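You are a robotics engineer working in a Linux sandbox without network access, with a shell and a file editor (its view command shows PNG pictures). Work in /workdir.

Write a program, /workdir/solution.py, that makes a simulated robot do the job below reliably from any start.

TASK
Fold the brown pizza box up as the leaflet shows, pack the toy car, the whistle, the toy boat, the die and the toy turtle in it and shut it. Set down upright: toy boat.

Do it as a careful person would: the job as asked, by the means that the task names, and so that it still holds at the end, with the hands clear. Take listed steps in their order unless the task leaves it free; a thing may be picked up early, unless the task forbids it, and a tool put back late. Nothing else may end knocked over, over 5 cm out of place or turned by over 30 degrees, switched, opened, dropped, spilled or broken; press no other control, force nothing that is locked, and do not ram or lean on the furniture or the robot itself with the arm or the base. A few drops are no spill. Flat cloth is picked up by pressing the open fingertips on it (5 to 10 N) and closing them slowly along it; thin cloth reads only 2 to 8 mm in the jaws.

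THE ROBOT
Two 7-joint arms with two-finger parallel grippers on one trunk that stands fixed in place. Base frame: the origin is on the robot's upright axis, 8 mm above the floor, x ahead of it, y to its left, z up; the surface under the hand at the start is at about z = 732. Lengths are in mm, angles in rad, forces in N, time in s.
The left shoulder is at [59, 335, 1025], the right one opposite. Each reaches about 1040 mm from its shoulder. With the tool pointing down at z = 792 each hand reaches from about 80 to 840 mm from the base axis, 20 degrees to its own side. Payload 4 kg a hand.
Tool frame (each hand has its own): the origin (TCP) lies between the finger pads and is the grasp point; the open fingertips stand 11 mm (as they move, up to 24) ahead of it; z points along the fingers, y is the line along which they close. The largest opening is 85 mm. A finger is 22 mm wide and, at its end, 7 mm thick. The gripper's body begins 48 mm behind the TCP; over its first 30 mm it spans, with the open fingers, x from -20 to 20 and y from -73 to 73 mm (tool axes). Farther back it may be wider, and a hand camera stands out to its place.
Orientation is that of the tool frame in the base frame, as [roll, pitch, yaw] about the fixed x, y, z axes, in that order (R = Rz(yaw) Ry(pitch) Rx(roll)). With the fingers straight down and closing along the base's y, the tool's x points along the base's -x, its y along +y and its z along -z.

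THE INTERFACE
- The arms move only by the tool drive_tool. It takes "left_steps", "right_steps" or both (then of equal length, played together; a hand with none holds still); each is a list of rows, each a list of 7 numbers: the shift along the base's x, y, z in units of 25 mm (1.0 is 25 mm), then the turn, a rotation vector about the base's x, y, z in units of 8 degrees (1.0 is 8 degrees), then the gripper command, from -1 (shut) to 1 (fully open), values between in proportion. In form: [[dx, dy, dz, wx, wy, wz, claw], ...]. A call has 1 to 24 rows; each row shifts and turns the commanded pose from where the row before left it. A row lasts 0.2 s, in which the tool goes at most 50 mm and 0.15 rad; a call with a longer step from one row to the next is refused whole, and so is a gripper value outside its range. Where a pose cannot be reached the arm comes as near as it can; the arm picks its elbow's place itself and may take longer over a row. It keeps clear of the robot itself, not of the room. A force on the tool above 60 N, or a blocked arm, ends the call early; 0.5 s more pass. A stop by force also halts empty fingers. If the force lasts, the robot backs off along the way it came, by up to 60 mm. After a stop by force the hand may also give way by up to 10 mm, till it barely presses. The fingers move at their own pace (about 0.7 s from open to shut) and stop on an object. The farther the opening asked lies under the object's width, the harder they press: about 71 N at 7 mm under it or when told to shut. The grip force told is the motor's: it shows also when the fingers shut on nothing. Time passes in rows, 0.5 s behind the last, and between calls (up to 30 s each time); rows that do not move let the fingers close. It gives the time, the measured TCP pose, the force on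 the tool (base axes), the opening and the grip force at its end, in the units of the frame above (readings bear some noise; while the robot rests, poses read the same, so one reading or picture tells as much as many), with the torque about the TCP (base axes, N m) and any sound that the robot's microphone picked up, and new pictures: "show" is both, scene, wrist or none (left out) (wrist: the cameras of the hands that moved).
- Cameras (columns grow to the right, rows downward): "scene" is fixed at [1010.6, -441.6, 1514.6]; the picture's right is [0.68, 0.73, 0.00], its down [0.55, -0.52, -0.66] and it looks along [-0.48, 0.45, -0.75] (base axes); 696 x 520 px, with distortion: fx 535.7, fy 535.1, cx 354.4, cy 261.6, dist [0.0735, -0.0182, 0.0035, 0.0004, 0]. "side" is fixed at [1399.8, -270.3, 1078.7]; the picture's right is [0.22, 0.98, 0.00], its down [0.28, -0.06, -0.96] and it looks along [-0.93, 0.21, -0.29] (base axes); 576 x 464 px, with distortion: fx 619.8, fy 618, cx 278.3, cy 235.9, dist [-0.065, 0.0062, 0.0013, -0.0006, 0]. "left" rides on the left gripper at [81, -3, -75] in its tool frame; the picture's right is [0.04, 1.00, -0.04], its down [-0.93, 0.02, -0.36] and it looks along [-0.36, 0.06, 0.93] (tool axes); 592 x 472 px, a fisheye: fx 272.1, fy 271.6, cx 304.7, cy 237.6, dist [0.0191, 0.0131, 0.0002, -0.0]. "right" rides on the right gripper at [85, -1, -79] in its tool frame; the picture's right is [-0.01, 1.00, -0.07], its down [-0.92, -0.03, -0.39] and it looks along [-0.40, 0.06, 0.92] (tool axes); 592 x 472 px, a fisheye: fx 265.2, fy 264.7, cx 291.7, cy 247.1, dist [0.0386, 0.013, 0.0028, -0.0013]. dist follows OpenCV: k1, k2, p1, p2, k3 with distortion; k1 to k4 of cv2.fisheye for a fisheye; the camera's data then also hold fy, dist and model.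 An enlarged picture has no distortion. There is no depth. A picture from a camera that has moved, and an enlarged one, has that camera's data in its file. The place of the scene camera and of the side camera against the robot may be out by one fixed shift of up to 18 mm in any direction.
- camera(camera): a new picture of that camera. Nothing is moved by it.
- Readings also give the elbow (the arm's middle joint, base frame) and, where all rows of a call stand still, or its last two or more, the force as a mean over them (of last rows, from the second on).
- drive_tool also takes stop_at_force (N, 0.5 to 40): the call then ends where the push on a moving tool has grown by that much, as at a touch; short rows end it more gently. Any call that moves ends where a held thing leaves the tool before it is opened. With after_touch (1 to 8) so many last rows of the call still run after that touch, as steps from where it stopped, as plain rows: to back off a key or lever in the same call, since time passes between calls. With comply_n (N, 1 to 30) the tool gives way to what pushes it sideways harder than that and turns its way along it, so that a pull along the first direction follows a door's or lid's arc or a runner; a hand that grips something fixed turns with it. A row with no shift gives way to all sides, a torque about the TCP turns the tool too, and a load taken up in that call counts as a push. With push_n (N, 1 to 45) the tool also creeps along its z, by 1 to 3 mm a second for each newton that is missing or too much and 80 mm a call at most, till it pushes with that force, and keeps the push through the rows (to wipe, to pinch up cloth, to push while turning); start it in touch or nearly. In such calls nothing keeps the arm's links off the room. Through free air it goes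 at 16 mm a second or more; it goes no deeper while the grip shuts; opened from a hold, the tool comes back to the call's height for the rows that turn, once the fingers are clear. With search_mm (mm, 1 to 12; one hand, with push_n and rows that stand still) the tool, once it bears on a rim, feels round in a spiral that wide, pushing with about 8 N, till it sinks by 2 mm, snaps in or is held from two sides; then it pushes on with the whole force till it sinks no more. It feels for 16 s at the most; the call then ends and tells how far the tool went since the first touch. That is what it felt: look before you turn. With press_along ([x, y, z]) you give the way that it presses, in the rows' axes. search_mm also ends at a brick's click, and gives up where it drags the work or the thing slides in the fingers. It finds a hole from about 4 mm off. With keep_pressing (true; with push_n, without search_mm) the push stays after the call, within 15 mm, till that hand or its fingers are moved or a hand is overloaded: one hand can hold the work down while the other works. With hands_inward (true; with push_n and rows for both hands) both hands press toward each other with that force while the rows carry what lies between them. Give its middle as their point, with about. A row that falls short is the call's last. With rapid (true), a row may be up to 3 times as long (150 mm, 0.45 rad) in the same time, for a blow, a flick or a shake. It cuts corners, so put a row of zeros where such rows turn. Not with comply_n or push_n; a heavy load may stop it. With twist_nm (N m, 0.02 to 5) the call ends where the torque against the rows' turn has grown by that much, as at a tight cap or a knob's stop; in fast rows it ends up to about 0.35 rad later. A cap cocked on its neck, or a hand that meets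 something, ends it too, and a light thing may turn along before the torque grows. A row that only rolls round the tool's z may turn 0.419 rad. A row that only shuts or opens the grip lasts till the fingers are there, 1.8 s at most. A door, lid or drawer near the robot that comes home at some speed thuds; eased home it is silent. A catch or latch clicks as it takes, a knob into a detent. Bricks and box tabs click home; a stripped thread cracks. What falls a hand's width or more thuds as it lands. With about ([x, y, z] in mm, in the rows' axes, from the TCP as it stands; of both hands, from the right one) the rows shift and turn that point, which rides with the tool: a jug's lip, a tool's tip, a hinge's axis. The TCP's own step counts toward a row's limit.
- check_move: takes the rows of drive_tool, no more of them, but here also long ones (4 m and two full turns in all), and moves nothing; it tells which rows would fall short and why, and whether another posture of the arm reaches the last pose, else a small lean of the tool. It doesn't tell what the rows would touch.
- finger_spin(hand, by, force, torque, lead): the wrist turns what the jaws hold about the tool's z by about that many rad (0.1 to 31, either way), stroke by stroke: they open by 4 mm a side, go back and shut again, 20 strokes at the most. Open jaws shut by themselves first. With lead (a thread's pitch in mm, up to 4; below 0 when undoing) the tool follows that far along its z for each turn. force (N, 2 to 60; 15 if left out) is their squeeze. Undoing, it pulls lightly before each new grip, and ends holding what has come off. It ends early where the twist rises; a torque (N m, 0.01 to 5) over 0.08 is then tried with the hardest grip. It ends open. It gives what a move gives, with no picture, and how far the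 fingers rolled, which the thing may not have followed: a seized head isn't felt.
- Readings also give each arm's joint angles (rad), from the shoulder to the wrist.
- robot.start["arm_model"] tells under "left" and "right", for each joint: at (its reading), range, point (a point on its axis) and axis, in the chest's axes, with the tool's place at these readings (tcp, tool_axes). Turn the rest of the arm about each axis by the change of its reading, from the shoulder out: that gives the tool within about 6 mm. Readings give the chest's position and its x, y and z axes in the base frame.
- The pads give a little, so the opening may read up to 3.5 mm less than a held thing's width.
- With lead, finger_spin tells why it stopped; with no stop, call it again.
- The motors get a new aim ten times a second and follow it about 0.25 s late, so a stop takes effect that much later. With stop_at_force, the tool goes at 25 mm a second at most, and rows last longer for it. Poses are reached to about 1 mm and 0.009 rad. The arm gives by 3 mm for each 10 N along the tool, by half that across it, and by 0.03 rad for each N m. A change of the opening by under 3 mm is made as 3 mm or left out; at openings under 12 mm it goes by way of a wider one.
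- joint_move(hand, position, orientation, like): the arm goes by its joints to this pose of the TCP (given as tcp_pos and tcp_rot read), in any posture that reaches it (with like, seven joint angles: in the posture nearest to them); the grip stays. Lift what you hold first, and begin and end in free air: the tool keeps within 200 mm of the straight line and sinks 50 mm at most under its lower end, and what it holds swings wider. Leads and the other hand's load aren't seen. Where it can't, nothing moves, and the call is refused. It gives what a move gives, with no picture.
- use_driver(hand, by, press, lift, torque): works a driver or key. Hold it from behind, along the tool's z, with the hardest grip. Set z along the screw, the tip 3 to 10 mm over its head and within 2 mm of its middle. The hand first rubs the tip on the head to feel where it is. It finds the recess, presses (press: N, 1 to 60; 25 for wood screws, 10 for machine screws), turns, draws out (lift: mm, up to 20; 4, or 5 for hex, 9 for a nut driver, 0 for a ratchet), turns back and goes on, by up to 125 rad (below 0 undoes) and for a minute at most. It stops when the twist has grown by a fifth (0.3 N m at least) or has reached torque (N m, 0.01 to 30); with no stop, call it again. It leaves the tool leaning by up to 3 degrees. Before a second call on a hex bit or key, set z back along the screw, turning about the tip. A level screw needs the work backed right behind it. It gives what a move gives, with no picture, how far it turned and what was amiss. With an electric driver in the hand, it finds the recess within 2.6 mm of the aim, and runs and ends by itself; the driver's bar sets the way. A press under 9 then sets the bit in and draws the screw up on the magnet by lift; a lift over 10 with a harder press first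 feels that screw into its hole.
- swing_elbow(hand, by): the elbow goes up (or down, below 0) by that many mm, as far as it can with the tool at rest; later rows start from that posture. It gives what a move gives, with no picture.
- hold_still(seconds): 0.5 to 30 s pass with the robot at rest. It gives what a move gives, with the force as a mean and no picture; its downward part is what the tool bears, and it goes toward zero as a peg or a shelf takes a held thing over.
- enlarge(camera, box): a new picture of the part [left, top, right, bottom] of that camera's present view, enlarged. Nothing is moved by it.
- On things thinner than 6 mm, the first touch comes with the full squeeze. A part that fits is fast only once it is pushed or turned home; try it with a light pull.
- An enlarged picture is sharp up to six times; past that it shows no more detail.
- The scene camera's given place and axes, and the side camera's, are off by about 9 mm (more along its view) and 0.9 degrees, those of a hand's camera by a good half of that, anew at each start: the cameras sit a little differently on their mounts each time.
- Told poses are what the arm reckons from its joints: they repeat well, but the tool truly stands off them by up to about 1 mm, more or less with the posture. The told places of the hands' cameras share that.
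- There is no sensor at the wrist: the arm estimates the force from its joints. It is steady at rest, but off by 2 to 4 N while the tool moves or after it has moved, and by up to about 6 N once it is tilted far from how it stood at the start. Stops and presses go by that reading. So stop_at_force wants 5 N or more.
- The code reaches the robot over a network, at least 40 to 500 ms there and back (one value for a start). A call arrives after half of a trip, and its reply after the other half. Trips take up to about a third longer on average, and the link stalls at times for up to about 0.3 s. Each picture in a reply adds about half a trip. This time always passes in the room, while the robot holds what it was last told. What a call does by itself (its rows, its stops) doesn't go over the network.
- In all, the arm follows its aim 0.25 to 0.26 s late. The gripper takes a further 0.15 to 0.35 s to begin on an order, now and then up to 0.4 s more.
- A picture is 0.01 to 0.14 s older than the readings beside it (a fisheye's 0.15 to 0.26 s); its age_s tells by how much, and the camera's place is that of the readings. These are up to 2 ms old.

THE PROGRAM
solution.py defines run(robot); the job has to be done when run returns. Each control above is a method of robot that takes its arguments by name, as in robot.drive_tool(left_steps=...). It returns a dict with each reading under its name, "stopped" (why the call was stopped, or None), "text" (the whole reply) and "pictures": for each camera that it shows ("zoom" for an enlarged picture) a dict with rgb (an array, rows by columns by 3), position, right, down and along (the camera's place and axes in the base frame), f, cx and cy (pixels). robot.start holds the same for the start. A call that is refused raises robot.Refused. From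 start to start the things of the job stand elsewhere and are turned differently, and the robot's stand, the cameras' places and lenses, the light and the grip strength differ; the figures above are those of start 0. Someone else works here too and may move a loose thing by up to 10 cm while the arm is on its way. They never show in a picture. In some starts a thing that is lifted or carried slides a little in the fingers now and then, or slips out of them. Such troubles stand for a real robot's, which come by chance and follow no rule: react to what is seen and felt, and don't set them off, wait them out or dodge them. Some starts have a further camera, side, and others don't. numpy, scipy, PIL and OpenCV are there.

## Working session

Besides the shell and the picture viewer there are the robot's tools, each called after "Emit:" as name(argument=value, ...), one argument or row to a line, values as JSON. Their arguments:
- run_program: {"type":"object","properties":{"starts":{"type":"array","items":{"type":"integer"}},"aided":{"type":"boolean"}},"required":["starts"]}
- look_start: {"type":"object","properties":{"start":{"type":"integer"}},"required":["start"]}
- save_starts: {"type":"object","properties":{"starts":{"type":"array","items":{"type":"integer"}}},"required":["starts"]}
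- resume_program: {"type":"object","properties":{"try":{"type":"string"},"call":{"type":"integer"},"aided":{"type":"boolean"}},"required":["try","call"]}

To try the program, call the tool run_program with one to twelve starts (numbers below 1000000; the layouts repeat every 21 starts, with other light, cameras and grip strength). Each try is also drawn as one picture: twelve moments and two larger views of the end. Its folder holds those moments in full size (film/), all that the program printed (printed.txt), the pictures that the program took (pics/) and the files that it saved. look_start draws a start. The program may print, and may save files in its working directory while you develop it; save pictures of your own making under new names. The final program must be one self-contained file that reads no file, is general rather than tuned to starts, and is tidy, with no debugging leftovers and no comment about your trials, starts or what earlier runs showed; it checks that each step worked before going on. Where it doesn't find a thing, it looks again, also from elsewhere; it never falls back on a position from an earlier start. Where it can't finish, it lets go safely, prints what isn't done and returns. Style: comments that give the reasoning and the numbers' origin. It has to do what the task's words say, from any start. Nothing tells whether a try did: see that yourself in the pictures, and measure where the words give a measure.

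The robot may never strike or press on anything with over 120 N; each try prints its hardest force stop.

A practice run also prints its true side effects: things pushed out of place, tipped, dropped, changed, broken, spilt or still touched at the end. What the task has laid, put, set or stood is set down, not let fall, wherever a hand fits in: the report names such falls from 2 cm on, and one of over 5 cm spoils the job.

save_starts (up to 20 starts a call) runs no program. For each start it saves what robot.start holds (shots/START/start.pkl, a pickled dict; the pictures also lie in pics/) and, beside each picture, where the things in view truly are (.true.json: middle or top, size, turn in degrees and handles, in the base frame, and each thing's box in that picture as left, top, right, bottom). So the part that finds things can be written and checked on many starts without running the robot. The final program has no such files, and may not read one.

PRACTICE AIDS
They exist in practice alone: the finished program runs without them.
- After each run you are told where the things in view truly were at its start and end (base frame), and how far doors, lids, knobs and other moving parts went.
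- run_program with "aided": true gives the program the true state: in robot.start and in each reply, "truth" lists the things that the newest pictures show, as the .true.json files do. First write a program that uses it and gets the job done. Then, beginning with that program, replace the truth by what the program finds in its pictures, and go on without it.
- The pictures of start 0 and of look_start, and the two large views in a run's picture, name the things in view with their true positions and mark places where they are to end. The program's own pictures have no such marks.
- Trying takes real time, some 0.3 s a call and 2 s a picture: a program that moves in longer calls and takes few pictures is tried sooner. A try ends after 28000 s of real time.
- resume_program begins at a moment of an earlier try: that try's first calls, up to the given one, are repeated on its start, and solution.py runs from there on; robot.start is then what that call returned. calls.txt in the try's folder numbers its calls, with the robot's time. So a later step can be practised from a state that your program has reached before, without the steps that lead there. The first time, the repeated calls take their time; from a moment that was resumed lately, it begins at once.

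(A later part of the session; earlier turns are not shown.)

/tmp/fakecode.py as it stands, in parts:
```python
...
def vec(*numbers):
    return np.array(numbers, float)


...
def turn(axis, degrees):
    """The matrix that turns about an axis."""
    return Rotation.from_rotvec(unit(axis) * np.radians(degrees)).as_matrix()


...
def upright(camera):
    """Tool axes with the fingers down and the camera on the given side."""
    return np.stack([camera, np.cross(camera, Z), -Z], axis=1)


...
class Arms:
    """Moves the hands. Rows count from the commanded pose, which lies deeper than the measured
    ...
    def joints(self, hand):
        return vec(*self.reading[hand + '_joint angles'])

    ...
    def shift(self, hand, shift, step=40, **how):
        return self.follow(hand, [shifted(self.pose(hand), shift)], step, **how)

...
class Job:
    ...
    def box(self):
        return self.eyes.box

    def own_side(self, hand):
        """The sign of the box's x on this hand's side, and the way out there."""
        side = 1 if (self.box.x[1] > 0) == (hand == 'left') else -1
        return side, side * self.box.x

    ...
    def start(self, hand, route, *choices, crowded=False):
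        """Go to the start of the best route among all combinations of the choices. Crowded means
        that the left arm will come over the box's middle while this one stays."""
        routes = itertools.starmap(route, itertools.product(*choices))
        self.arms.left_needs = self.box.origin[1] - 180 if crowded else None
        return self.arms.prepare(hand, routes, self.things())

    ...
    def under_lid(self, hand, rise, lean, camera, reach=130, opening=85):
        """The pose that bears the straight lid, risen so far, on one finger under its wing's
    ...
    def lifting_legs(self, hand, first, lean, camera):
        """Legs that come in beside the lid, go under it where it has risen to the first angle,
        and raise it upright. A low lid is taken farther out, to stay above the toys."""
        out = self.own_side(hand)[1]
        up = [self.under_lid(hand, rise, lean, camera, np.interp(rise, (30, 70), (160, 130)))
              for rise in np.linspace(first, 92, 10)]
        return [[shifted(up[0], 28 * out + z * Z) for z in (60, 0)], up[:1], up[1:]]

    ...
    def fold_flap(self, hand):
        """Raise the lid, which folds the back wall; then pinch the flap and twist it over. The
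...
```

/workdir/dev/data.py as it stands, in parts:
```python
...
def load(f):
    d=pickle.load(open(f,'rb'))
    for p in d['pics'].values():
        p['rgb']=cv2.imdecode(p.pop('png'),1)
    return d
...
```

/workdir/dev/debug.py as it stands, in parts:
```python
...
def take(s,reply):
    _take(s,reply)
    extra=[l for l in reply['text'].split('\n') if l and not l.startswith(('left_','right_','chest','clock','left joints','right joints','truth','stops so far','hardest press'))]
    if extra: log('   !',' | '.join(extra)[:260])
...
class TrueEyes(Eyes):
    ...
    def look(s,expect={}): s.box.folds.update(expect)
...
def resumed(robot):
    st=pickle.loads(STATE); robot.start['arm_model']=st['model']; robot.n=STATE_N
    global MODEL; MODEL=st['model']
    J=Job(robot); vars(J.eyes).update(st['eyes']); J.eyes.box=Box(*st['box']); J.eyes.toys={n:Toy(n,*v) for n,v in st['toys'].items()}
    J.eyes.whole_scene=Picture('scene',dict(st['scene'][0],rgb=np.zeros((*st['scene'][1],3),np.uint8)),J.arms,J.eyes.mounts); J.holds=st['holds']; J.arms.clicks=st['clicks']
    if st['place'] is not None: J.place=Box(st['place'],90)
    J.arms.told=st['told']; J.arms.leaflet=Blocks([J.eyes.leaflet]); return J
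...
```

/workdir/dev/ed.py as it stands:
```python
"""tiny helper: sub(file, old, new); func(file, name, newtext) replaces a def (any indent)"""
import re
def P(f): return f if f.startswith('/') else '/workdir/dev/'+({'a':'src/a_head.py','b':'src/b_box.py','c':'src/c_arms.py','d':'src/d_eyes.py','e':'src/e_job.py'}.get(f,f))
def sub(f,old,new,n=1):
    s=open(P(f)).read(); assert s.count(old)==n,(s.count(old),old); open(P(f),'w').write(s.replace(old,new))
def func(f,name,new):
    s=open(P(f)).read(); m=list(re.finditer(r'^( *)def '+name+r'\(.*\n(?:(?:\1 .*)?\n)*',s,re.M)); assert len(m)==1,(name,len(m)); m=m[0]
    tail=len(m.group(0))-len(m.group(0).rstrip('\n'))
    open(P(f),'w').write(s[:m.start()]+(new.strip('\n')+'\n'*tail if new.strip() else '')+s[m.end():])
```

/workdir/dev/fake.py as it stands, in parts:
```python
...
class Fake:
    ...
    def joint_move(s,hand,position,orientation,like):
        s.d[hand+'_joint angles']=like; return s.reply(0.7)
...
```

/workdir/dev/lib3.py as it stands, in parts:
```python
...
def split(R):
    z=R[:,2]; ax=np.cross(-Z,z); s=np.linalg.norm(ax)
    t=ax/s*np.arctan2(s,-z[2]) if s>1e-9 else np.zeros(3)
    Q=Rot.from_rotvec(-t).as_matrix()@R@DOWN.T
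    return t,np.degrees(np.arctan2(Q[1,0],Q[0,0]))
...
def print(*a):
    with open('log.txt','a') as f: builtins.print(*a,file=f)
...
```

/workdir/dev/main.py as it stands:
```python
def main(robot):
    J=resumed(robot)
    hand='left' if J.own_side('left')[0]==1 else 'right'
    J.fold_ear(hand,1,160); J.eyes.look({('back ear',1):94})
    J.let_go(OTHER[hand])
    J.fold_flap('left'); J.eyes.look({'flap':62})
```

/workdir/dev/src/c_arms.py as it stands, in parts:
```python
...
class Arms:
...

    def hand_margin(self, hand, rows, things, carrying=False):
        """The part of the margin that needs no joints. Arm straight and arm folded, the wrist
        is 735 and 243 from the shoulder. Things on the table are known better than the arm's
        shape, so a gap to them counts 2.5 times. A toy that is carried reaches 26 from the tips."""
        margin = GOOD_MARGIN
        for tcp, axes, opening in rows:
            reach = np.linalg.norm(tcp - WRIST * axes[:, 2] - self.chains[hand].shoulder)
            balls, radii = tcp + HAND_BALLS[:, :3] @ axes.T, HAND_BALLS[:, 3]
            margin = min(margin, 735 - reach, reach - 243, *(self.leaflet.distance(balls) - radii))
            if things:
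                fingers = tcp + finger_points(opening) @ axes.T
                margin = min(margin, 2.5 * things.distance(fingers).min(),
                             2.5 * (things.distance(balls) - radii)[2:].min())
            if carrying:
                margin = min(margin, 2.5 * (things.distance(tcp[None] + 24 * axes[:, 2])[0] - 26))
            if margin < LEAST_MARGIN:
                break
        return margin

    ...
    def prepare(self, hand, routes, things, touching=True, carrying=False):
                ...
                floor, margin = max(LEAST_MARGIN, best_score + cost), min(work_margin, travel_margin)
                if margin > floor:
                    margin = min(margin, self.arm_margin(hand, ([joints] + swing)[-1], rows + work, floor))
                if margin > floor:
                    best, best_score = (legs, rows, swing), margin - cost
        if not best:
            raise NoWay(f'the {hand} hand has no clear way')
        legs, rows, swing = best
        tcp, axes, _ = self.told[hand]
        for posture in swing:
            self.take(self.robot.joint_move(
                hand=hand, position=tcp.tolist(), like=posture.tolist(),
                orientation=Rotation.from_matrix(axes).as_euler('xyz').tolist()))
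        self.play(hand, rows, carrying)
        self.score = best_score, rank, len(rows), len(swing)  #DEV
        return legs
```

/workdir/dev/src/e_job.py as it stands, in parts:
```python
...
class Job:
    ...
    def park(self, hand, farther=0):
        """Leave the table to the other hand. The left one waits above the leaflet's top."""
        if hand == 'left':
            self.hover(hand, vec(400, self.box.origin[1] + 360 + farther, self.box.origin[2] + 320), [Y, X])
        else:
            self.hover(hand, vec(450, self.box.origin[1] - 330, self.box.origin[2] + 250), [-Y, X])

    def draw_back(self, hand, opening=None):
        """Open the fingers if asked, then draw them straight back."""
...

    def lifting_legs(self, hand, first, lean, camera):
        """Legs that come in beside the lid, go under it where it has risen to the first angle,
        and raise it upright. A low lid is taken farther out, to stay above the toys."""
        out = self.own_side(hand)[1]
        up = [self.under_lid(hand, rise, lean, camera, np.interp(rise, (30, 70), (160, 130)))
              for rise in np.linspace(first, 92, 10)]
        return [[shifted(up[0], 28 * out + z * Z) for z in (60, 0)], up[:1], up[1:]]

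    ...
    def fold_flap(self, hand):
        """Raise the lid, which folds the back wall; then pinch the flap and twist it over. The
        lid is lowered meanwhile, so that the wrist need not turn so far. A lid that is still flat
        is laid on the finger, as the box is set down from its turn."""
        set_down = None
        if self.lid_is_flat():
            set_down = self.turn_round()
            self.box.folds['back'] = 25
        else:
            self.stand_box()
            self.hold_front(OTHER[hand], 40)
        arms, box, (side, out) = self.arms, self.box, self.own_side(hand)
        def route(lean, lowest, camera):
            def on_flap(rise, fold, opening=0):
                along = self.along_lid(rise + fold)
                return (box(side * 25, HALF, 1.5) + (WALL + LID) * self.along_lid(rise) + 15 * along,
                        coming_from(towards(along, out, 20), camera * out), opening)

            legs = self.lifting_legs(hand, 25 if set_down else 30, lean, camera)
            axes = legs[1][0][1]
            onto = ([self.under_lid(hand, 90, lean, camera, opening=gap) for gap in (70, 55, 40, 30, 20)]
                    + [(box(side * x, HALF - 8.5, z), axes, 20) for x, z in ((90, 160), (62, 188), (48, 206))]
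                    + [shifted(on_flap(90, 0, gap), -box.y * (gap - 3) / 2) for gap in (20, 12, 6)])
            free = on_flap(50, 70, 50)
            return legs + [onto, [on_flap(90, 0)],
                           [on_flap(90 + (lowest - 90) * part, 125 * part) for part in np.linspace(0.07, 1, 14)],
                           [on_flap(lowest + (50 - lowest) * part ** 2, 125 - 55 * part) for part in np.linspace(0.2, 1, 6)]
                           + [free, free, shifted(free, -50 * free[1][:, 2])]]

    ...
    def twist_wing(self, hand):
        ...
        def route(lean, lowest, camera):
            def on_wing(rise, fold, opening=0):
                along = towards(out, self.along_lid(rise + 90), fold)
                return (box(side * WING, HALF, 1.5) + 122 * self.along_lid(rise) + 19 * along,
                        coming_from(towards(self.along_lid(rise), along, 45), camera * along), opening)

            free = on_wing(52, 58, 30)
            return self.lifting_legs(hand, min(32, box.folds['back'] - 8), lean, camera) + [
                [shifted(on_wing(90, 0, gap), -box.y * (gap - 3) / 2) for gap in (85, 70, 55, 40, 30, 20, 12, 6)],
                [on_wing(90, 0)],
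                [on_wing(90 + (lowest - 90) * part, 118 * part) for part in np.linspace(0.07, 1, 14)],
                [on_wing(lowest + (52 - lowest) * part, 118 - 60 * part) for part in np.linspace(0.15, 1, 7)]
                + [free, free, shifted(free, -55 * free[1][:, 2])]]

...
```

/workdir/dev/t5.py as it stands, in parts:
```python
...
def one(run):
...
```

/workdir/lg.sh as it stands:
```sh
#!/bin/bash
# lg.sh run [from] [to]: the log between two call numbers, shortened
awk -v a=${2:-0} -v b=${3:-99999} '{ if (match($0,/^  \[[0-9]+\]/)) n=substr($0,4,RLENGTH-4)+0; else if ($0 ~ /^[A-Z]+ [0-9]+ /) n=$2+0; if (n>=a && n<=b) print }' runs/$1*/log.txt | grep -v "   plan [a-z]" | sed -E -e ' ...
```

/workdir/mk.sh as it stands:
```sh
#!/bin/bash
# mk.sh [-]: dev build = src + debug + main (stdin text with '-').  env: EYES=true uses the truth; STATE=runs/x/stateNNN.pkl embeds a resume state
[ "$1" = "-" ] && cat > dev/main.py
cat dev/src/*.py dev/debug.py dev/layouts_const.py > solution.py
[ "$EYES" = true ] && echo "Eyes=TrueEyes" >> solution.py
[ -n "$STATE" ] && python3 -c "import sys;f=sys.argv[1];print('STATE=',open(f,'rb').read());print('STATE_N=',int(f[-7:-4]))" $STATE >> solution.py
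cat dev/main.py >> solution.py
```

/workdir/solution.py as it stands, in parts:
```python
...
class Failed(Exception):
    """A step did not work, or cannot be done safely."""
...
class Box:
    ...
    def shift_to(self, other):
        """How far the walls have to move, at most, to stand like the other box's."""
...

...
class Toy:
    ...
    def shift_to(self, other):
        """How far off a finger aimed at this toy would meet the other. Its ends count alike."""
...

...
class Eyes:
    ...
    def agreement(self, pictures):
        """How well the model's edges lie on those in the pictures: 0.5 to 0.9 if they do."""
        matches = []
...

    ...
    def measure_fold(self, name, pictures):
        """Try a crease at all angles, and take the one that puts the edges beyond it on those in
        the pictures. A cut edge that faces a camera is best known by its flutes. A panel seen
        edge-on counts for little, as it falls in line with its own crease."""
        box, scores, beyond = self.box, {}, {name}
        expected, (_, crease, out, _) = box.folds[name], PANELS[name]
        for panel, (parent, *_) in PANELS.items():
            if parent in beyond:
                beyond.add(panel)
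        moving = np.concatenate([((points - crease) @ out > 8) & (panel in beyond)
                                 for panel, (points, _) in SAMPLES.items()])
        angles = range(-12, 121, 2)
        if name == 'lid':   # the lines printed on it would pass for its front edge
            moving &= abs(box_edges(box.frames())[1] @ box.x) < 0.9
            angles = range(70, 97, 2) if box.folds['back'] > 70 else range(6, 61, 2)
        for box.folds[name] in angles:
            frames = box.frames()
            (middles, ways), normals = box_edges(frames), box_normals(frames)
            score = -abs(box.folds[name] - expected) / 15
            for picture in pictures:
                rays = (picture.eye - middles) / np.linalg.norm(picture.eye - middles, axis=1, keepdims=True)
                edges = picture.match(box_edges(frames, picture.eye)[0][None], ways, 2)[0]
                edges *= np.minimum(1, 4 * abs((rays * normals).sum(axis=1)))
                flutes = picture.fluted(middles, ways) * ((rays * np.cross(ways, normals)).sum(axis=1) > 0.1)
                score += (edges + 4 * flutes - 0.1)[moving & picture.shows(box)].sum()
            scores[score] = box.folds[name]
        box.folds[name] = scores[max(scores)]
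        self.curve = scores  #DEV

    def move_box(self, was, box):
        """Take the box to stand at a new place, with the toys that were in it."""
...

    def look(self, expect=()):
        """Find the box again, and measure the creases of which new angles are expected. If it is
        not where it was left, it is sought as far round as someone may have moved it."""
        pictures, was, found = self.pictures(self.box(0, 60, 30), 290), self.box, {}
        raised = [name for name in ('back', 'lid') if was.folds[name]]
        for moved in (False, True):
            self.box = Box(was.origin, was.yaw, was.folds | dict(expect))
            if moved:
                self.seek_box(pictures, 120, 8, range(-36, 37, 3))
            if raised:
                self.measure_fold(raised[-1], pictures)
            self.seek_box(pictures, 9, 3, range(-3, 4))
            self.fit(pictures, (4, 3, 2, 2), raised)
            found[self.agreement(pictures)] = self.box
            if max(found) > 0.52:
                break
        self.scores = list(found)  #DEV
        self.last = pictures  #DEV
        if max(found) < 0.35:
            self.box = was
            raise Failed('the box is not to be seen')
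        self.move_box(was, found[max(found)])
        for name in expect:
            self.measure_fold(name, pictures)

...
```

```bash
cd /workdir; grep -v "  plan" runs/060*/log.txt | sed -E 's/ +/ /g; s/err \[[^]]*\] //; s/oF \[[^]]*\] //; s/box\[[^]]*\]//; s/ (fr|ri|in|fe.)=[0-9]+//g' | cut -c1-170 | tail -24
```

```text
LOOK 218 330s cpu0 [ 596.4 -112.4 730.9] 106.5 ag[64.] err[0.4 0.6] 0.5 
 [219] press_base<fold_ear r [-44.8 -0.4 12. ] F [-0.5 -1. -0.2] g 0.0  106 t0 s+=90 be+=88 s-=88 be-=90
 [220] press_base<fold_ear r [-44.2 -0.2 7.1] F [-1.8 2.1 14.7] g 0.0  106 t0 s+=90 be+=88 s-=88 be-=90
LOOK 224 334s cpu0 [ 596.7 -112.3 730.9] 106.5 ag[65.] err[-0.3 -0.3] 0.5 
 [225] fold_ear l [123.3 101.1 66.8] F [-0.2 0.2 1.3] g 0.0  106 t0 s+=90 be+=88 s-=88 be-=90
 [226] fold_ear l [61.9 46.4 19.5] F [-1.3 1.9 0.8] g 0.0  106 t0 s+=90 be+=172 s-=88 be-=90
 [228] fold_ear l [ 72.5 108.5 73.7] F [ 0.5 -0.6 1.2] g 0.0  106 t0 s+=89 be+=100 s-=88 be-=90
LOOK 232 348s cpu1 [ 596.9 -111.8 730.9] 106.3 ag[65.] err[-0.1 0.2] 0.3 be+=102/100 
 [233] let_go r [-44.9 0.6 13.2] F [-0.8 -0.2 -0.3] g 0.0  106 t0 s+=89 be+=100 s-=88 be-=90
 [234] draw_back<let_go r [-75.1 0.4 76. ] F [ 0. 0. -0.8] g 0.0  106 t0 s+=89 be+=100 s-=88 be-=90
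 [235] hover<park l [402.6 86.5 319.6] F [0.2 0.3 0. ] g 0.0  106 t0 s+=89 be+=100 s-=88 be-=90
 [236] turn_round<fold_flap r [-38.9 -78.1 82. ] F [ 0.6 0.7 -0.8] g 36.0  106 t0 s+=89 be+=100 s-=88 be-=90
LOOK 240 358s cpu0 [ 596.9 -112. 730.9] 106.3 ag[58.] err[-0.1 -0. ] 0.3 
 [241] turn_round<fold_flap r [-38.8 -77.9 22. ] F [-0.4 0.2 0.8] g 36.0  106 t0 s+=89 be+=100 s-=88 be-=90
 [242] pinch<turn_round r [-38.7 -77.9 22.5] F [0.6 0.4 1.8] g 9.5  106 t0 s+=89 be+=100 s-=88 be-=90
 [243] turn_round<fold_flap r [-66.9 -50.6 53.7] F [ 0.9 0.3 -1.5] g 9.5  90 t7 ba=-2 s+=89 be+=100 s-=88 be-=90
 [246] fold_flap l [134. 183.6 95. ] F [2.1 0.6 2.5] g 85.3  90 t7 li=-1 s+=89 be+=100 s-=88
 [247] fold_flap l [133.5 183.6 33.9] F [0.1 0.8 2.2] g 85.3  90 t7 li=-1 s+=89 be+=100 s-=88
 [248] fold_flap l [106.2 183.2 34.2] F [0.9 0.4 2.6] g 85.3  90 t7 ba=-2 li=-1 be+=100 s-=88
 [249] fold_flap r [-40. -76.5 22.8] F [-0.9 0.7 3.1] g 9.5  91 t2 ba=12 li=8 be+=100 w+=1 s-=89
 [250] fold_flap l [106.7 34.7 97.1] F [1.6 3.3 0. ] g 85.3  90 t1 li=78 s+=89 be+=100 w+=3 s-=89
 [251] fold_flap l [ 24.4 80.6 210.8] F [0.4 0.7 1.9] g 0.0  90 t0 ba=10 s+=89 be+=100 s-=89 be-=90
 [252] pinch<fold_flap l [ 24.6 80.4 210.8] F [0.2 0.4 2. ] g 0.0  90 t0 ba=10 s+=89 be+=100 s-=89 be-=90
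STUCK the left hand did not get hold of the flap run:2228 > main:2247 > fold_flap:1719 > pinch:1168
```

```bash
cd /workdir
cd dev; python3 - <<'E'
from ed import *
sub('e','''    def lifting_legs(self, hand, first, lean, camera):
        """Legs that come in beside the lid, go under it where it has risen to the first angle,
        and raise it upright. A low lid is taken farther out, to stay above the toys."""
        out = self.own_side(hand)[1]
        up = [self.under_lid(hand, rise, lean, camera, np.interp(rise, (30, 70), (160, 130)))''','''    def lifting_legs(self, hand, lean, camera, first, reach=160):
        """Legs that come in beside the lid, go under it where it has risen to the first angle,
        and raise it upright. A low lid is taken far out, to stay above the toys."""
        out = self.own_side(hand)[1]
        up = [self.under_lid(hand, rise, lean, camera, np.interp(rise, (30, 70), (reach, 130)))''')
sub('e','self.lifting_legs(hand, 25 if set_down else 30, lean, camera)','self.lifting_legs(hand, lean, camera, *((33, 125) if set_down else (30, 160)))')
sub('e',"self.lifting_legs(hand, min(32, box.folds['back'] - 8), lean, camera)","self.lifting_legs(hand, lean, camera, min(32, box.folds['back'] - 8))")
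sub('e','''        is laid on the finger, as the box is set down from its turn."""''','''        is laid on the finger, as the box is set down from its turn. It is borne near the box: that
        loads the back wall's crease 1.6 times as much as the lid's own, so it gives way first."""''')
E
cd ..; STATE=runs/058_start2015/state212.pkl ./mk.sh - <<'E'
def main(robot):
    J=resumed(robot)
    _f=Arms.follow
    def follow(s,hand,way,step=40,**how):
        way=list(way)
        if hand=='right' and len(way)==5:
            for p in way: _f(s,hand,[p],step,**how)
        else: return _f(s,hand,way,step,**how)
    Arms.follow=follow
    J.fold_flap('left'); J.eyes.look({'flap':62})
E
```

```text
(no output)
```

Emit:
resume_program(
  try="058_start2015",
  call=212,
  aided=true,
)

```text
start 2015: the program ran to its end; ended at 366 s after 29 calls; force stops 0; side effects: toy box front is still touched; toy box inner is still touched; picture: runs/061_start2015/film.png
truly, at the start (base frame, mm): brown pizza box middle [644.0, -97.0, 733.0], turned 112.0 degrees; toy car middle [439.0, 25.0, 742.0], turned 47.0 degrees; brown pizza box inside top [642.0, -98.0, 734.0], turned 112.0 degrees; whistle middle [336.0, -20.0, 740.0], turned -28.0 degrees; toy boat middle [567.0, 58.0, 744.0], turned -3.0 degrees; die middle [711.0, 93.0, 744.0], turned 120.0 degrees; toy turtle middle [874.0, 83.0, 741.0], turned 54.0 degrees; brown pizza box lid middle [459.0, -171.0, 733.0], turned to 0.0 degrees (shut 90.0, open 0.0); brown pizza box back wall middle [549.0, -135.0, 733.0], turned to -0.0 degrees (shut 90.0, open 0.0); brown pizza box left lid wing middle [491.0, -258.0, 733.0], turned to 0.0 degrees (shut 90.0, open 0.0); brown pizza box left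 back ear middle [588.0, -229.0, 733.0], turned to 0.0 degrees (shut 90.0, open 0.0); box leaflet middle [588.0, 221.0, 864.0], turned 4.0 degrees; brown pizza box right lid wing middle [422.0, -87.0, 733.0], turned to 0.0 degrees (shut 90.0, open 0.0); brown pizza box lid flap middle [373.0, -206.0, 733.0], turned to 0.0 degrees (shut 90.0, open 0.0); brown pizza box right back ear middle [512.0, -40.0, 733.0], turned to 0.0 degrees (shut 90.0, open 0.0); brown pizza box left side middle [682.0, -192.0, 733.0], turned to 0.0 degrees (shut 90.0, open 0.0)
truly, at the end (base frame, mm): brown pizza box middle [583.0, -123.0, 733.0], turned 90.0 degrees; toy car middle [439.0, 25.0, 742.0], turned 47.0 degrees; brown pizza box inside top [581.0, -123.0, 734.0], turned 90.0 degrees; whistle middle [336.0, -20.0, 740.0], turned -28.0 degrees; toy boat middle [567.0, 58.0, 744.0], turned -3.0 degrees; die middle [711.0, 93.0, 744.0], turned 120.0 degrees; toy turtle middle [874.0, 83.0, 741.0], turned 54.0 degrees; brown pizza box left front ear middle [661.0, -179.0, 754.0], turned to 89.5 degrees (shut 90.0, open 0.0); brown pizza box wall top middle [661.0, -123.0, 774.0], turned to 80.0 degrees (shut 90.0, open 0.0); brown pizza box inner wall middle [658.0, -123.0, 755.0], turned to 100.6 degrees (shut 90.0, open 0.0); brown pizza box front wall middle [665.0, -123.0, 753.0], turned to 89.8 degrees (shut 90.0, open 0.0); brown pizza box left side middle [583.0, -205.0, 753.0], turned to 88.6 degrees (shut 90.0, open 0.0); brown pizza box lid flap middle [347.0, -124.0, 863.0], turned to 62.8 degrees (shut 90.0, open 0.0); brown pizza box right side middle [583.0, -41.0, 753.0], turned to 89.7 degrees (shut 90.0, open 0.0); brown pizza box right lid wing middle [404.0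, -31.0, 804.0], turned to 1.4 degrees (shut 90.0, open 0.0); brown pizza box left back ear middle [505.0, -182.0, 754.0], turned to 89.6 degrees (shut 90.0, open 0.0)
truly, parts that move: brown pizza box lid turns from 90 (shut) to 0 (open) degrees: 0 at the start, -0.8 to 8.7 on the way, 0 at the end; brown pizza box back wall turns from 90 (shut) to 0 (open) degrees: -0 at the start, -1.7 to 16.9 on the way, 16.9 at the end; brown pizza box left lid wing turns from 90 (shut) to 0 (open) degrees: 0 at the start, 0 to 0.1 on the way, 0.1 at the end; brown pizza box left back ear turns from 90 (shut) to 0 (open) degrees: 0 at the start, 0 to 89.6 on the way, 89.6 at the end; brown pizza box right lid wing turns from 90 (shut) to 0 (open) degrees: 0 at the start, 0 to 2.8 on the way, 1.4 at the end; brown pizza box lid flap turns from 90 (shut) to 0 (open) degrees: 0 at the start, -1.4 to 125 on the way, 62.8 at the end; brown pizza box right back ear turns from 90 (shut) to 0 (open) degrees: 0 at the start, 0 to 89.2 on the way, 89.2 at the end; brown pizza box left side turns from 90 (shut) to 0 (open) degrees: 0 at the start, 0 to 88.6 on the way, 88.6 at the end
```

```bash
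cd /workdir; grep -v "  plan" runs/061*/log.txt | sed -E 's/ +/ /g; s/err \[[^]]*\] //; s/oF \[[^]]*\] //; s/ (fr|ri|in|fe.)=[0-9]+//g' | cut -c1-170 | tail -22
```

```text
 [213] hover<park l [402.9 85.2 321.8] F [1.1 0.6 1.1] g 0.0 box[596, -113, 733] 106 t0 s+=90 be+=88 s-=88 be-=90
 [214] turn_round<fold_flap r [-39.6 -78.4 82.2] F [ 0.4 -0.2 -0.6] g 36.4 box[596, -113, 733] 106 t0 s+=90 be+=88 s-=88 be-=90
LOOK 218 326s cpu0 [ 596.3 -112.7 730.9] 106.6 ag[57.] err[0.3 0.3] 0.6 
 [219] turn_round<fold_flap r [-39.6 -78.2 22.7] F [-0.8 -0.8 1.4] g 36.4 box[596, -113, 733] 106 t0 s+=90 be+=88 s-=88 be-=90
 [220] pinch<turn_round r [-38.6 -78.1 22.4] F [-0.5 -1. 0.6] g 9.5 box[596, -113, 733] 106 t0 s+=90 be+=88 s-=88 be-=90
 [221] turn_round<fold_flap r [-65.9 -51.5 55. ] F [ 1. -1.3 -0.6] g 9.5 box[584, -122, 776] 90 t8 ba=-2 s+=90 be+=88 s-=88 be-=90
 [223] fold_flap l [129.9 145.1 96.2] F [0.7 0.2 1.4] g 85.3 box[584, -123, 775] 90 t8 ba=-2 li=-1 be+=88 s-=88
 [224] fold_flap l [129.9 145.7 36.2] F [0.3 0.9 0.6] g 85.3 box[584, -123, 775] 90 t8 ba=-2 li=-1 be+=88 s-=88
 [225] fold_flap l [103.1 145.7 36. ] F [2.1 1.3 0.3] g 85.3 box[584, -124, 775] 90 t8 ba=-2 li=-1 be+=88 s-=88
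 [226] fold_flap r [-39.8 -79.5 45.1] F [-1.6 -0. -0.2] g 9.5 box[583, -124, 764] 90 t6 ba=5 li=2 be+=88 s-=88
 [227] fold_flap r [-38.8 -77.7 35.1] F [-0.8 2.5 0.9] g 9.5 box[581, -123, 753] 91 t5 ba=10 li=6 be+=88 w+=2 s-=89
 [228] fold_flap r [-39.9 -77.5 29.8] F [-1.6 1.7 1. ] g 9.5 box[581, -125, 745] 91 t4 ba=13 li=8 be+=88 w+=2 s-=89
 [229] fold_flap r [-39.4 -76.8 25.9] F [-1.6 1.2 1.2] g 9.5 box[581, -124, 741] 91 t3 ba=15 li=9 be+=88 w+=3 s-=89
 [230] fold_flap r [-40. -77.2 23.3] F [-0.9 0.3 1.2] g 9.5 box[581, -125, 738] 91 t2 ba=17 li=9 be+=88 w+=3 s-=89
 [231] fold_flap l [102.2 36.7 98.3] F [2.2 2.2 0.9] g 85.3 box[583, -123, 734] 90 t1 li=8 s+=90 be+=89 w+=3 s-=89
 [232] fold_flap l [ 24.6 81.7 211.1] F [-0.2 1.3 2.3] g 2.7 box[583, -123, 733] 90 t0 li=7 fl=-1 s+=90 w+=2 s-=89
 [233] pinch<fold_flap l [ 24.7 81.8 211.1] F [-0.2 1.6 2.3] g 2.7 box[583, -123, 733] 90 t0 li=7 fl=-1 s+=90 w+=2 s-=89
 [234] fold_flap l [ 25.1 236.5 104.9] F [-1.3 -0.7 0. ] g 2.7 box[583, -123, 733] 90 t0 li=1 fl=125 w+=2 s-=89
 [235] fold_flap l [ 42.2 175.7 204.9] F [-0.6 1.9 0.6] g 50.3 box[583, -123, 733] 90 t0 fl=63 s+=90 w+=2 s-=89
 [236] settle<fold_flap r [-39.6 -77.8 22.6] F [ 0.8 0. -0.3] g 22.1 box[583, -123, 733] 90 t0 fl=63 s+=90 w+=1 s-=89 be-=90
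 [237] pinch<settle r [-39.4 -77.8 22.3] F [ 0.9 -0.1 -0.3] g 9.5 box[583, -123, 733] 90 t0 fl=63 s+=90 w+=1 s-=89 be-=90
LOOK 241 366s cpu3 [ 583.3 -122.6 730.9] 90.2 ag[55.] err[0.3 0.4] 0.2 ba=35 fl=58/63 
```

```bash
cd /workdir; python3 - <<'E'
import glob,pickle,numpy as np
np.set_printoptions(precision=2,suppress=True,linewidth=200)
n=0
for f in sorted(glob.glob('shots/*/start.pkl'),key=lambda f:int(f.split('/')[1])):
    s=pickle.load(open(f,'rb')); n+=1
    for h in ('left','right'):
        q=np.array(s[h+'_joint angles'])
        if abs(q[0])>1.0 or q[1]<0.1: print(f.split('/')[1],h,q,s[h+'_tcp_pos'])
print(n); print(np.array(s['arm_model']['left']['range']).T); print(np.array(s['arm_model']['left']['axis']), s['arm_model']['left']['at'])
E
W=200 ./lg.sh 058_start2013 | head -24; sed -n 1,200p dev/fake.py | head -90
```

```text
37 left [ 2.13 -0.73  1.33  1.67  0.71  1.66  2.34] [430.2, 331.7, 1063.5]
80
[[-3.05 -2.2  -3.05  0.03 -3.05 -2.04 -3.05]
 [ 3.05  2.2   3.05  2.53  3.05  2.04  3.05]]
[[ 0.    0.   -1.  ]
 [ 0.2   0.98  0.  ]
 [ 0.35 -0.07  0.93]
 [ 0.59  0.79 -0.16]
 [ 0.77 -0.61 -0.16]
 [ 0.62  0.78  0.  ]
 [ 0.    0.   -1.  ]] [0.19967, 0.36896, -0.47037, 1.3994, 0.16738, 1.41197, 2.47121]
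FIRST 4 0s cpu2 [537.6 5.1 731.6] -93.9 ag0 
 [5] survey<find_work l [-294.6 -108.4 329.3] err [0.1 0.1 0. ] F [-0. 0.1 -0.1] g 85.1 
 [6] survey<find_work r [148.8 -3.6 320.1] err [0.1 -0.2 0.2] F [-0.6 0.9 -1.2] g 85.1 
 [8] hover<park l [-348.6 -163.3 319.3] err [1.3 -1.7 -0.7] F [1.2 -2.2 -1.8] g 0.0 
VIEW 10 18s cpu0 [537.5 5.7 731.2] -93.9 ag0 
 [11] hover<survey r [55.6 59.4 189.9] err [0.6 -0.6 -0.1] F [-0.8 -0.6 -0.2] g 0.0 
VIEW 13 24s cpu0 [517.4 -1.8 724.7] -93.6 ag0 
 [14] hover<survey r [-55.5 -22.2 189.6] err [-0.5 -2.2 -0.4] F [0.9 0.8 -0.1] g 0.0 
VIEW 16 32s cpu0 [526.7 14.3 723.7] -93.6 ag0 
CAL 16 32s cpu7 [522.4 6.2 724.6] -93.7 ag87.0 car[818. 165.] 0 stle[348. 135.] 8 boat[305. -48.] 108 die[602. 186.] 156 rtle[458. 158.] 328 s0.87 
 [18] hover<survey r [-1.1 0.4 26.1] err [-1.1 0.4 0.1] F [-0.7 0.1 0. ] g 0.0 
 ! stopped in row 6 (right hand): the force on the tool changed by as much as was asked; the commanded pose now lies on the row's line, as far along as the tool got
 [19] survey<find_work r [0.1 0. 10.6] err [0. 0. 0.] F [0.1 0.5 1.9] g 0.0 
 [20] draw_back<survey r [0.2 0.3 80.8] err [0.1 0. 0.2] F [-1.5 -0.1 -1.2] g 0.0 
 [21] hover<stand_aside r [165.1 -40.6 129.8] err [0.1 -0.6 -0.2] F [-1.7 1.5 -0.6] g 0.0 
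 plan FAILED hover<survey left the left hand has no clear way
 why 4 work /1 travel /9 arm j1=3@9 j4=12@7 /10
 why 2 work /1 travel /9 arm j1=-5@8 /10
RETRY survey () the left hand has no clear way survey:1239 > hover:1131
 [22] hover<park l [-351.1 -145.8 320.3] err [0.4 -0.7 0.3] F [0.8 -2.3 -2.7] g 0.0 
 [23] hover<park r [333.4 -50.8 250.1] err [-0.5 0.3 0.1] F [-1.4 -0.1 -0.9] g 0.0 
FIRST 27 55s cpu3 [537.7 5.8 731.7] -93.9 ag87.0 
 [28] survey<find_work l [-349.8 -161.9 320.1] err [0.4 -0.2 0.5] F [1.4 -1.4 -3.6] g 0.0 
 [29] survey<find_work r [334.1 -65.1 319.8] err [-0.6 0.1 -0.2] F [-0.8 1.2 0.3] g 0.0 
"""kinematic stand-in: python3 dev/fake.py [-v] starts...  runs solution.py without physics"""
import sys,pickle,runpy,os,traceback,copy,numpy as np
from scipy.spatial.transform import Rotation as Rot
sys.path.insert(0,'/workdir/dev')
import lib3
CODE=open(os.environ.get('CODE','/workdir/solution.py')).read()
class Fake:
    class Refused(Exception): pass
    def __init__(s,i):
        import json
        s.start=pickle.load(open(f'/workdir/shots/{i}/start.pkl','rb')); T={}
        for j,c in [(j,c) for j in ((i+21)%42,i) for c in ('scene','side','left','right')]:
            f=f'/workdir/shots/{j}/pics/000_{c}.true.json'
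            if os.path.exists(f): T.update({t['name']:t for t in json.load(open(f))['things']})
        T.setdefault('box leaflet',dict(name='box leaflet',centre=[600,165,870],yaw=0))
        s.start['truth']=list(T.values()); s.d=dict(s.start); s.calls=0; s.held=0
        s.ch={h:lib3.Chain(s.start['arm_model'][h],s.d['chest position'],s.d['chest axes']) for h in lib3.HANDS}
    def reply(s,t,text=''):
        s.calls+=1; s.d.update(clock=s.d['clock']+t+0.3,text=text,stopped=None); return dict(s.d)
    def drive_tool(s,left_steps=None,right_steps=None,**kw):
        text=''
        for h,rows in (('left',left_steps),('right',right_steps)):
            if not rows: continue
            n=len(rows); assert n<=24
            p=np.array(s.d[h+'_tcp_pos']); R=lib3.rpy(s.d[h+'_tcp_rot']); q=np.array(s.d[h+'_joint angles'])
            for r in np.array(rows):
                assert np.linalg.norm(r[:3])<=2.0001 and np.linalg.norm(r[3:6])*np.radians(8)<=0.1501,r
                p=p+25*r[:3]; R=Rot.from_rotvec(r[3:6]*np.radians(8)).as_matrix()@R
                q,m=s.ch[h].step(q,p,R)
                if m<0: text='out of reach'
            s.d.update({h+'_tcp_pos':p.tolist(),h+'_tcp_rot':Rot.from_matrix(R).as_euler('xyz').tolist(),h+'_joint angles':q.tolist(),h+'_opening':(r[6]+1)*42.5 or s.held})
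            if r[6]>-1: s.held=0
        for h in lib3.HANDS: s.d[h+'_contact_force']=[0,0,30]
        r=s.reply(0.2*n+0.5,text)
        if kw.get('stop_at_force',99)<10: r['stopped']='force'
        return r
    def joint_move(s,hand,position,orientation,like):
        s.d[hand+'_joint angles']=like; return s.reply(0.7)
    def hold_still(s,seconds): return s.reply(seconds)
    def camera(s,camera): return s.reply(0)
    def enlarge(s,camera,box): return s.reply(0)
def one(i):
    os.makedirs(f'/tmp/fake{i}',exist_ok=True); os.chdir(f'/tmp/fake{i}'); open('log.txt','w').close(); r=Fake(i%100); err='ok'
    try:
        ns={'print':lambda *a:open('log.txt','a').write('why STOPPED\n')}; exec(compile(CODE,'solution.py','exec'),ns); ns['SEED']=i*(i>99)
        def pinch(self,hand,lo,hi,what):
            w=self.arms.opening(hand)-20; self.arms.grip(hand,0)
            self.arms.clicks+=2
            if hi>30: self.arms.reading[hand+'_opening']=r.held=w
        ns['Job'].pinch=pinch; ns['run'](r)
    except Exception as e:
        tb=traceback.extract_tb(e.__traceback__); err=repr(e)+' '+' > '.join(f'{f.name}:{f.lineno}' for f in tb[3:] if f.name not in('prepare','start','play'))
    L=[l.strip() for l in open('log.txt') if ' plan' in l]; err+=''.join(['\n    '+l.strip() for l in open('log.txt') if l.strip().startswith(('RETRY','why'))][:3])
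    import re
    low=[' '.join(l.split()[1:5]).replace(' score','') for l in L if 'FAILED' in l or float(re.search(r'score (\S+)',l).group(1))<9]
    cpu=sum(float(l.split()[-1]) for l in L if 'cpu' in l)
    return f"{i} {r.d['clock']:.0f}s {r.calls} calls cpu {cpu:.0f} {err} | {'; '.join(low)}"+('\n'+'\n'.join(L) if '-v' in sys.argv else '')
if __name__=='__main__':
    from multiprocessing import Pool
    S=[int(a) for a in sys.argv[1:] if a[0]!='-'] or range(21)
    with Pool(2) as p:
        for t in p.imap(one,S): print(t,flush=True)
```

```bash
cd /workdir/dev; python3 - <<'E'
from ed import *
sub('c','''        tcp, axes, _ = self.told[hand]
        for posture in swing:
            self.take(self.robot.joint_move(
                hand=hand, position=tcp.tolist(), like=posture.tolist(),
                orientation=Rotation.from_matrix(axes).as_euler('xyz').tolist()))
''','''        for posture in swing:
            self.change_posture(hand, posture)
''')
sub('c','''    def hand_margin(self, hand, rows, things, carrying=False):''','''    def change_posture(self, hand, joints):
        tcp, axes, _ = self.told[hand]
        self.take(self.robot.joint_move(hand=hand, position=tcp.tolist(), like=joints.tolist(),
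                                        orientation=Rotation.from_matrix(axes).as_euler('xyz').tolist()))

    def unwind(self, hand):
        """An arm may have its first joint turned far round and the third one back by as much, and
        would soon meet a limit. The hand can sink by 50 mm while that is undone."""
        first, _, third, fourth, _, sixth, seventh = self.joints(hand)
        if abs(first) > 1.7:
            self.shift(hand, 50 * Z)
            self.change_posture(hand, vec(first - third, 0.2, 0, fourth, 0, sixth, seventh))

    def hand_margin(self, hand, rows, things, carrying=False):''')
sub('e','''self.box.origin[2] + 250), [-Y, X])
''','''self.box.origin[2] + 250), [-Y, X])
        self.arms.unwind(hand)
''')
E
cd ..; grep -E "^(LOOK|RETRY)" runs/058_start2010/log.txt | sed -E 's/ +/ /g' | awk '$2>215 || /RETRY/' | cut -c1-130; cat dev/rep.py | head -40
```

```text
LOOK 219 394s cpu5 [ 579.6 -140.7 732.1] 90.0 ag[47.] ba=36 fl=64 
LOOK 234 431s cpu5 [ 579.7 -140.6 732.1] 89.8 ag[46.] ba=38 w+=58 
LOOK 249 475s cpu5 [ 579.7 -140.8 732.1] 89.6 ag[42.] ba=40 w+=90 
LOOK 256 491s cpu4 [ 579.5 -142.7 732.1] 89.8 ag[42.] ba=40 
LOOK 276 538s cpu5 [ 580. -139.3 732.1] 90.2 ag[52.] ba=40 w-=58 
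LOOK 289 578s cpu5 [ 583.1 -141.3 732.1] 89.4 ag[50.] ba=39 w-=94 
LOOK 315 623s cpu1 [ 579.6 -139. 732.1] 89.6 ag[57.] ba=101 
LOOK 323 633s cpu1 [ 579.6 -137.7 732.1] 89.9 ag[58.] ba=102 
RETRY pack_toy ('whistle',) the left hand has no clear way pack_toy:1894 > take_toy:1876 > park:1141 > hover:1131
LOOK 338 651s cpu1 [ 581.6 -140.3 732.1] 89.0 ag[54.] ba=41 
LOOK 361 683s cpu4 [ 581.6 -140.3 732.1] 89.0 ag[35.] ba=41 FAILED
RETRY pack_toy ('whistle',) the box is not to be seen pack_toy:1902 > approach:1123 > g:2163 > look:1037
LOOK 371 706s cpu1 [ 581.2 -140.3 732.1] 89.6 ag[67.] ba=34 
LOOK 394 742s cpu1 [ 581. -139.5 732.1] 90.1 ag[54.] ba=40 
LOOK 402 752s cpu1 [ 580.6 -139.3 732.1] 90.3 ag[56.] ba=40 
RETRY pack_toy ('die',) the right hand did not get hold of the die pack_toy:1894 > take_toy:1886 > pinch:1168
LOOK 440 803s cpu1 [ 581. -139.8 732.1] 89.4 ag[67.] ba=34 
LOOK 468 842s cpu1 [ 578.7 -141.6 732.1] 89.9 ag[54.] ba=28 
LOOK 476 852s cpu1 [ 578.9 -141.2 732.1] 90.0 ag[57.] ba=28 
LOOK 504 897s cpu4 [ 579.7 -138.9 732.1] 88.2 ag[50.] ba=42 
LOOK 509 904s cpu4 [ 577.6 -142.5 732.1] 91.2 ag[46. 50.] ba=38 
LOOK 514 912s cpu4 [ 579.6 -139.5 732.1] 88.6 ag[49.] ba=30 
LOOK 519 920s cpu1 [ 578.8 -140. 732.1] 89.4 ag[54.] ba=54 
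LOOK 527 930s cpu1 [ 579.3 -140.8 732.1] 89.9 ag[55.] ba=50 
LOOK 540 950s cpu4 [ 582.3 -141.1 732.1] 89.8 ag[47.] ba=38 
LOOK 554 970s cpu4 [ 579.6 -142.3 732.1] 90.0 ag[51.] ba=41 
LOOK 560 980s cpu4 [ 579.9 -142.7 732.1] 89.5 ag[42.] ba=41 
LOOK 592 1088s cpu2 [ 586.9 -142.5 732.1] 89.6 ag[36. 62.] ba=87 li=92 
"""replay helper: E,d=eyes_at(run,n)"""
from data import *
import sys,time,os
ns=source(); globals().update(ns)
TRUE={'front wall':'front','wall top':'rim','inner wall':'inner','back wall':'back','lid':'lid','lid flap':'flap'}
for _w,_s in (('right',1),('left',-1)):
    for _n in ('side','front ear','back ear','lid wing'): TRUE[_w+' '+_n]=(_n.replace('lid ',''),_s)
def short(k): return k[:2] if isinstance(k,str) else ''.join(w[0] for w in k[0].split())+'+-'[k[1]<0]
class R(Stub):
    def camera(s,camera): return dict(pictures={camera:s.pics[camera]})
    def enlarge(s,camera,box): return dict(pictures={'zoom':s.pics['scene']})
    def hold_still(s,seconds): return s.reading
ST=start(0)
def eyes_of(d):
    r=R(dict(ST,**d['reading'])); r.start['arm_model']=ST['arm_model']; r.pics,r.reading=d['pics'],d['reading']; arms=Arms(r); E=Eyes(r,arms)
    E.mounts=d['mounts']; E.box=Box(d['origin'],d['yaw'],d['folds']); E.toys={n:Toy(n,*v) for n,v in d['toys'].items()}; E.leaflet_foot=d['foot']
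    E.whole_scene=Picture('scene',ST['pictures']['scene'],arms,E.mounts); return E
def eyes_at(run,n):
    d=load(glob.glob(f'/workdir/runs/{run}*/look{n:03d}.pkl')[0]); return eyes_of(d),d
```

```bash
cd /workdir/dev; python3 - <<'E'
from ed import *
sub('d','''        if name == 'lid':   # the lines''','''        if name == 'back':   # raised and let go, it sinks back to about 40 degrees
            angles = range(32 if box.folds['wing', 1] else -4, 47, 2)
        if name == 'lid':   # the lines''')
sub('d','''        not where it was left, it is sought as far round as someone may have moved it."""''','''        not where it was left, it is sought as far round as someone may have moved it. A new place
        wants better proof than the old one."""''')
sub('d','''            found[self.agreement(pictures)] = self.box
            if max(found) > 0.52:''','''            found[self.agreement(pictures) - 0.05 * moved] = self.box
            if max(found) > 0.52:''')
sub('d','''        if max(found) < 0.35:
            self.box = was
            raise Failed('the box is not to be seen')
        self.move_box(was, found[max(found)])''','''        best = found[max(found)]
        if max(found) < (0.22 if was.shift_to(best) < 5 else 0.32):
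            self.box = was
            raise Failed('the box is not to be seen')
        self.move_box(was, best)''')
E
cat > ../tidy.sh <<'E'
#!/bin/bash
# tidy.sh: final build = src without the #DEV lines
cd /workdir; cat dev/src/*.py | grep -v '#DEV' | python3 -c "
import sys,re
s=sys.stdin.read()
s=re.sub(r'\n{4,}','\n\n\n',s)
s=re.sub(r'\n+(# -{20})',r'\n\n\n\1',s)
open('solution.py','w').write(s.rstrip('\n')+'\n')"
python3 -c "import solution" && rm -rf __pycache__; wc solution.py
E
chmod +x ../tidy.sh; cd ..; ./tidy.sh; grep -n "log(\|DEBUG\|FIRST\|truth" solution.py; python3 -m pyflakes solution.py 2>&1 | head; awk 'length>120' solution.py | wc -l
python3 - <<'E'
import glob,json,collections
c=collections.Counter()
for f in glob.glob('/workdir/shots/*/pics/000_scene.true.json'):
    for t in json.load(open(f))['things']:
        if t['name'] in('toy boat','toy car','whistle','toy turtle','die'): c[t['name'],t.get('tilt')]+=1
print(sorted(c.items(),key=str))
E
: > dev/main.py; ./mk.sh
```

```text
  2073  13206 105331 solution.py
634:        self.logs = cv2.GaussianBlur(np.log(data['rgb'].astype(np.float32) + 20), (0, 0), 0.8)
python3.13: No module named pyflakes
1
[(('die', 0), 80), (('toy boat', 0), 80), (('toy car', 0), 80), (('toy turtle', 0), 80), (('whistle', 0), 80)]
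```

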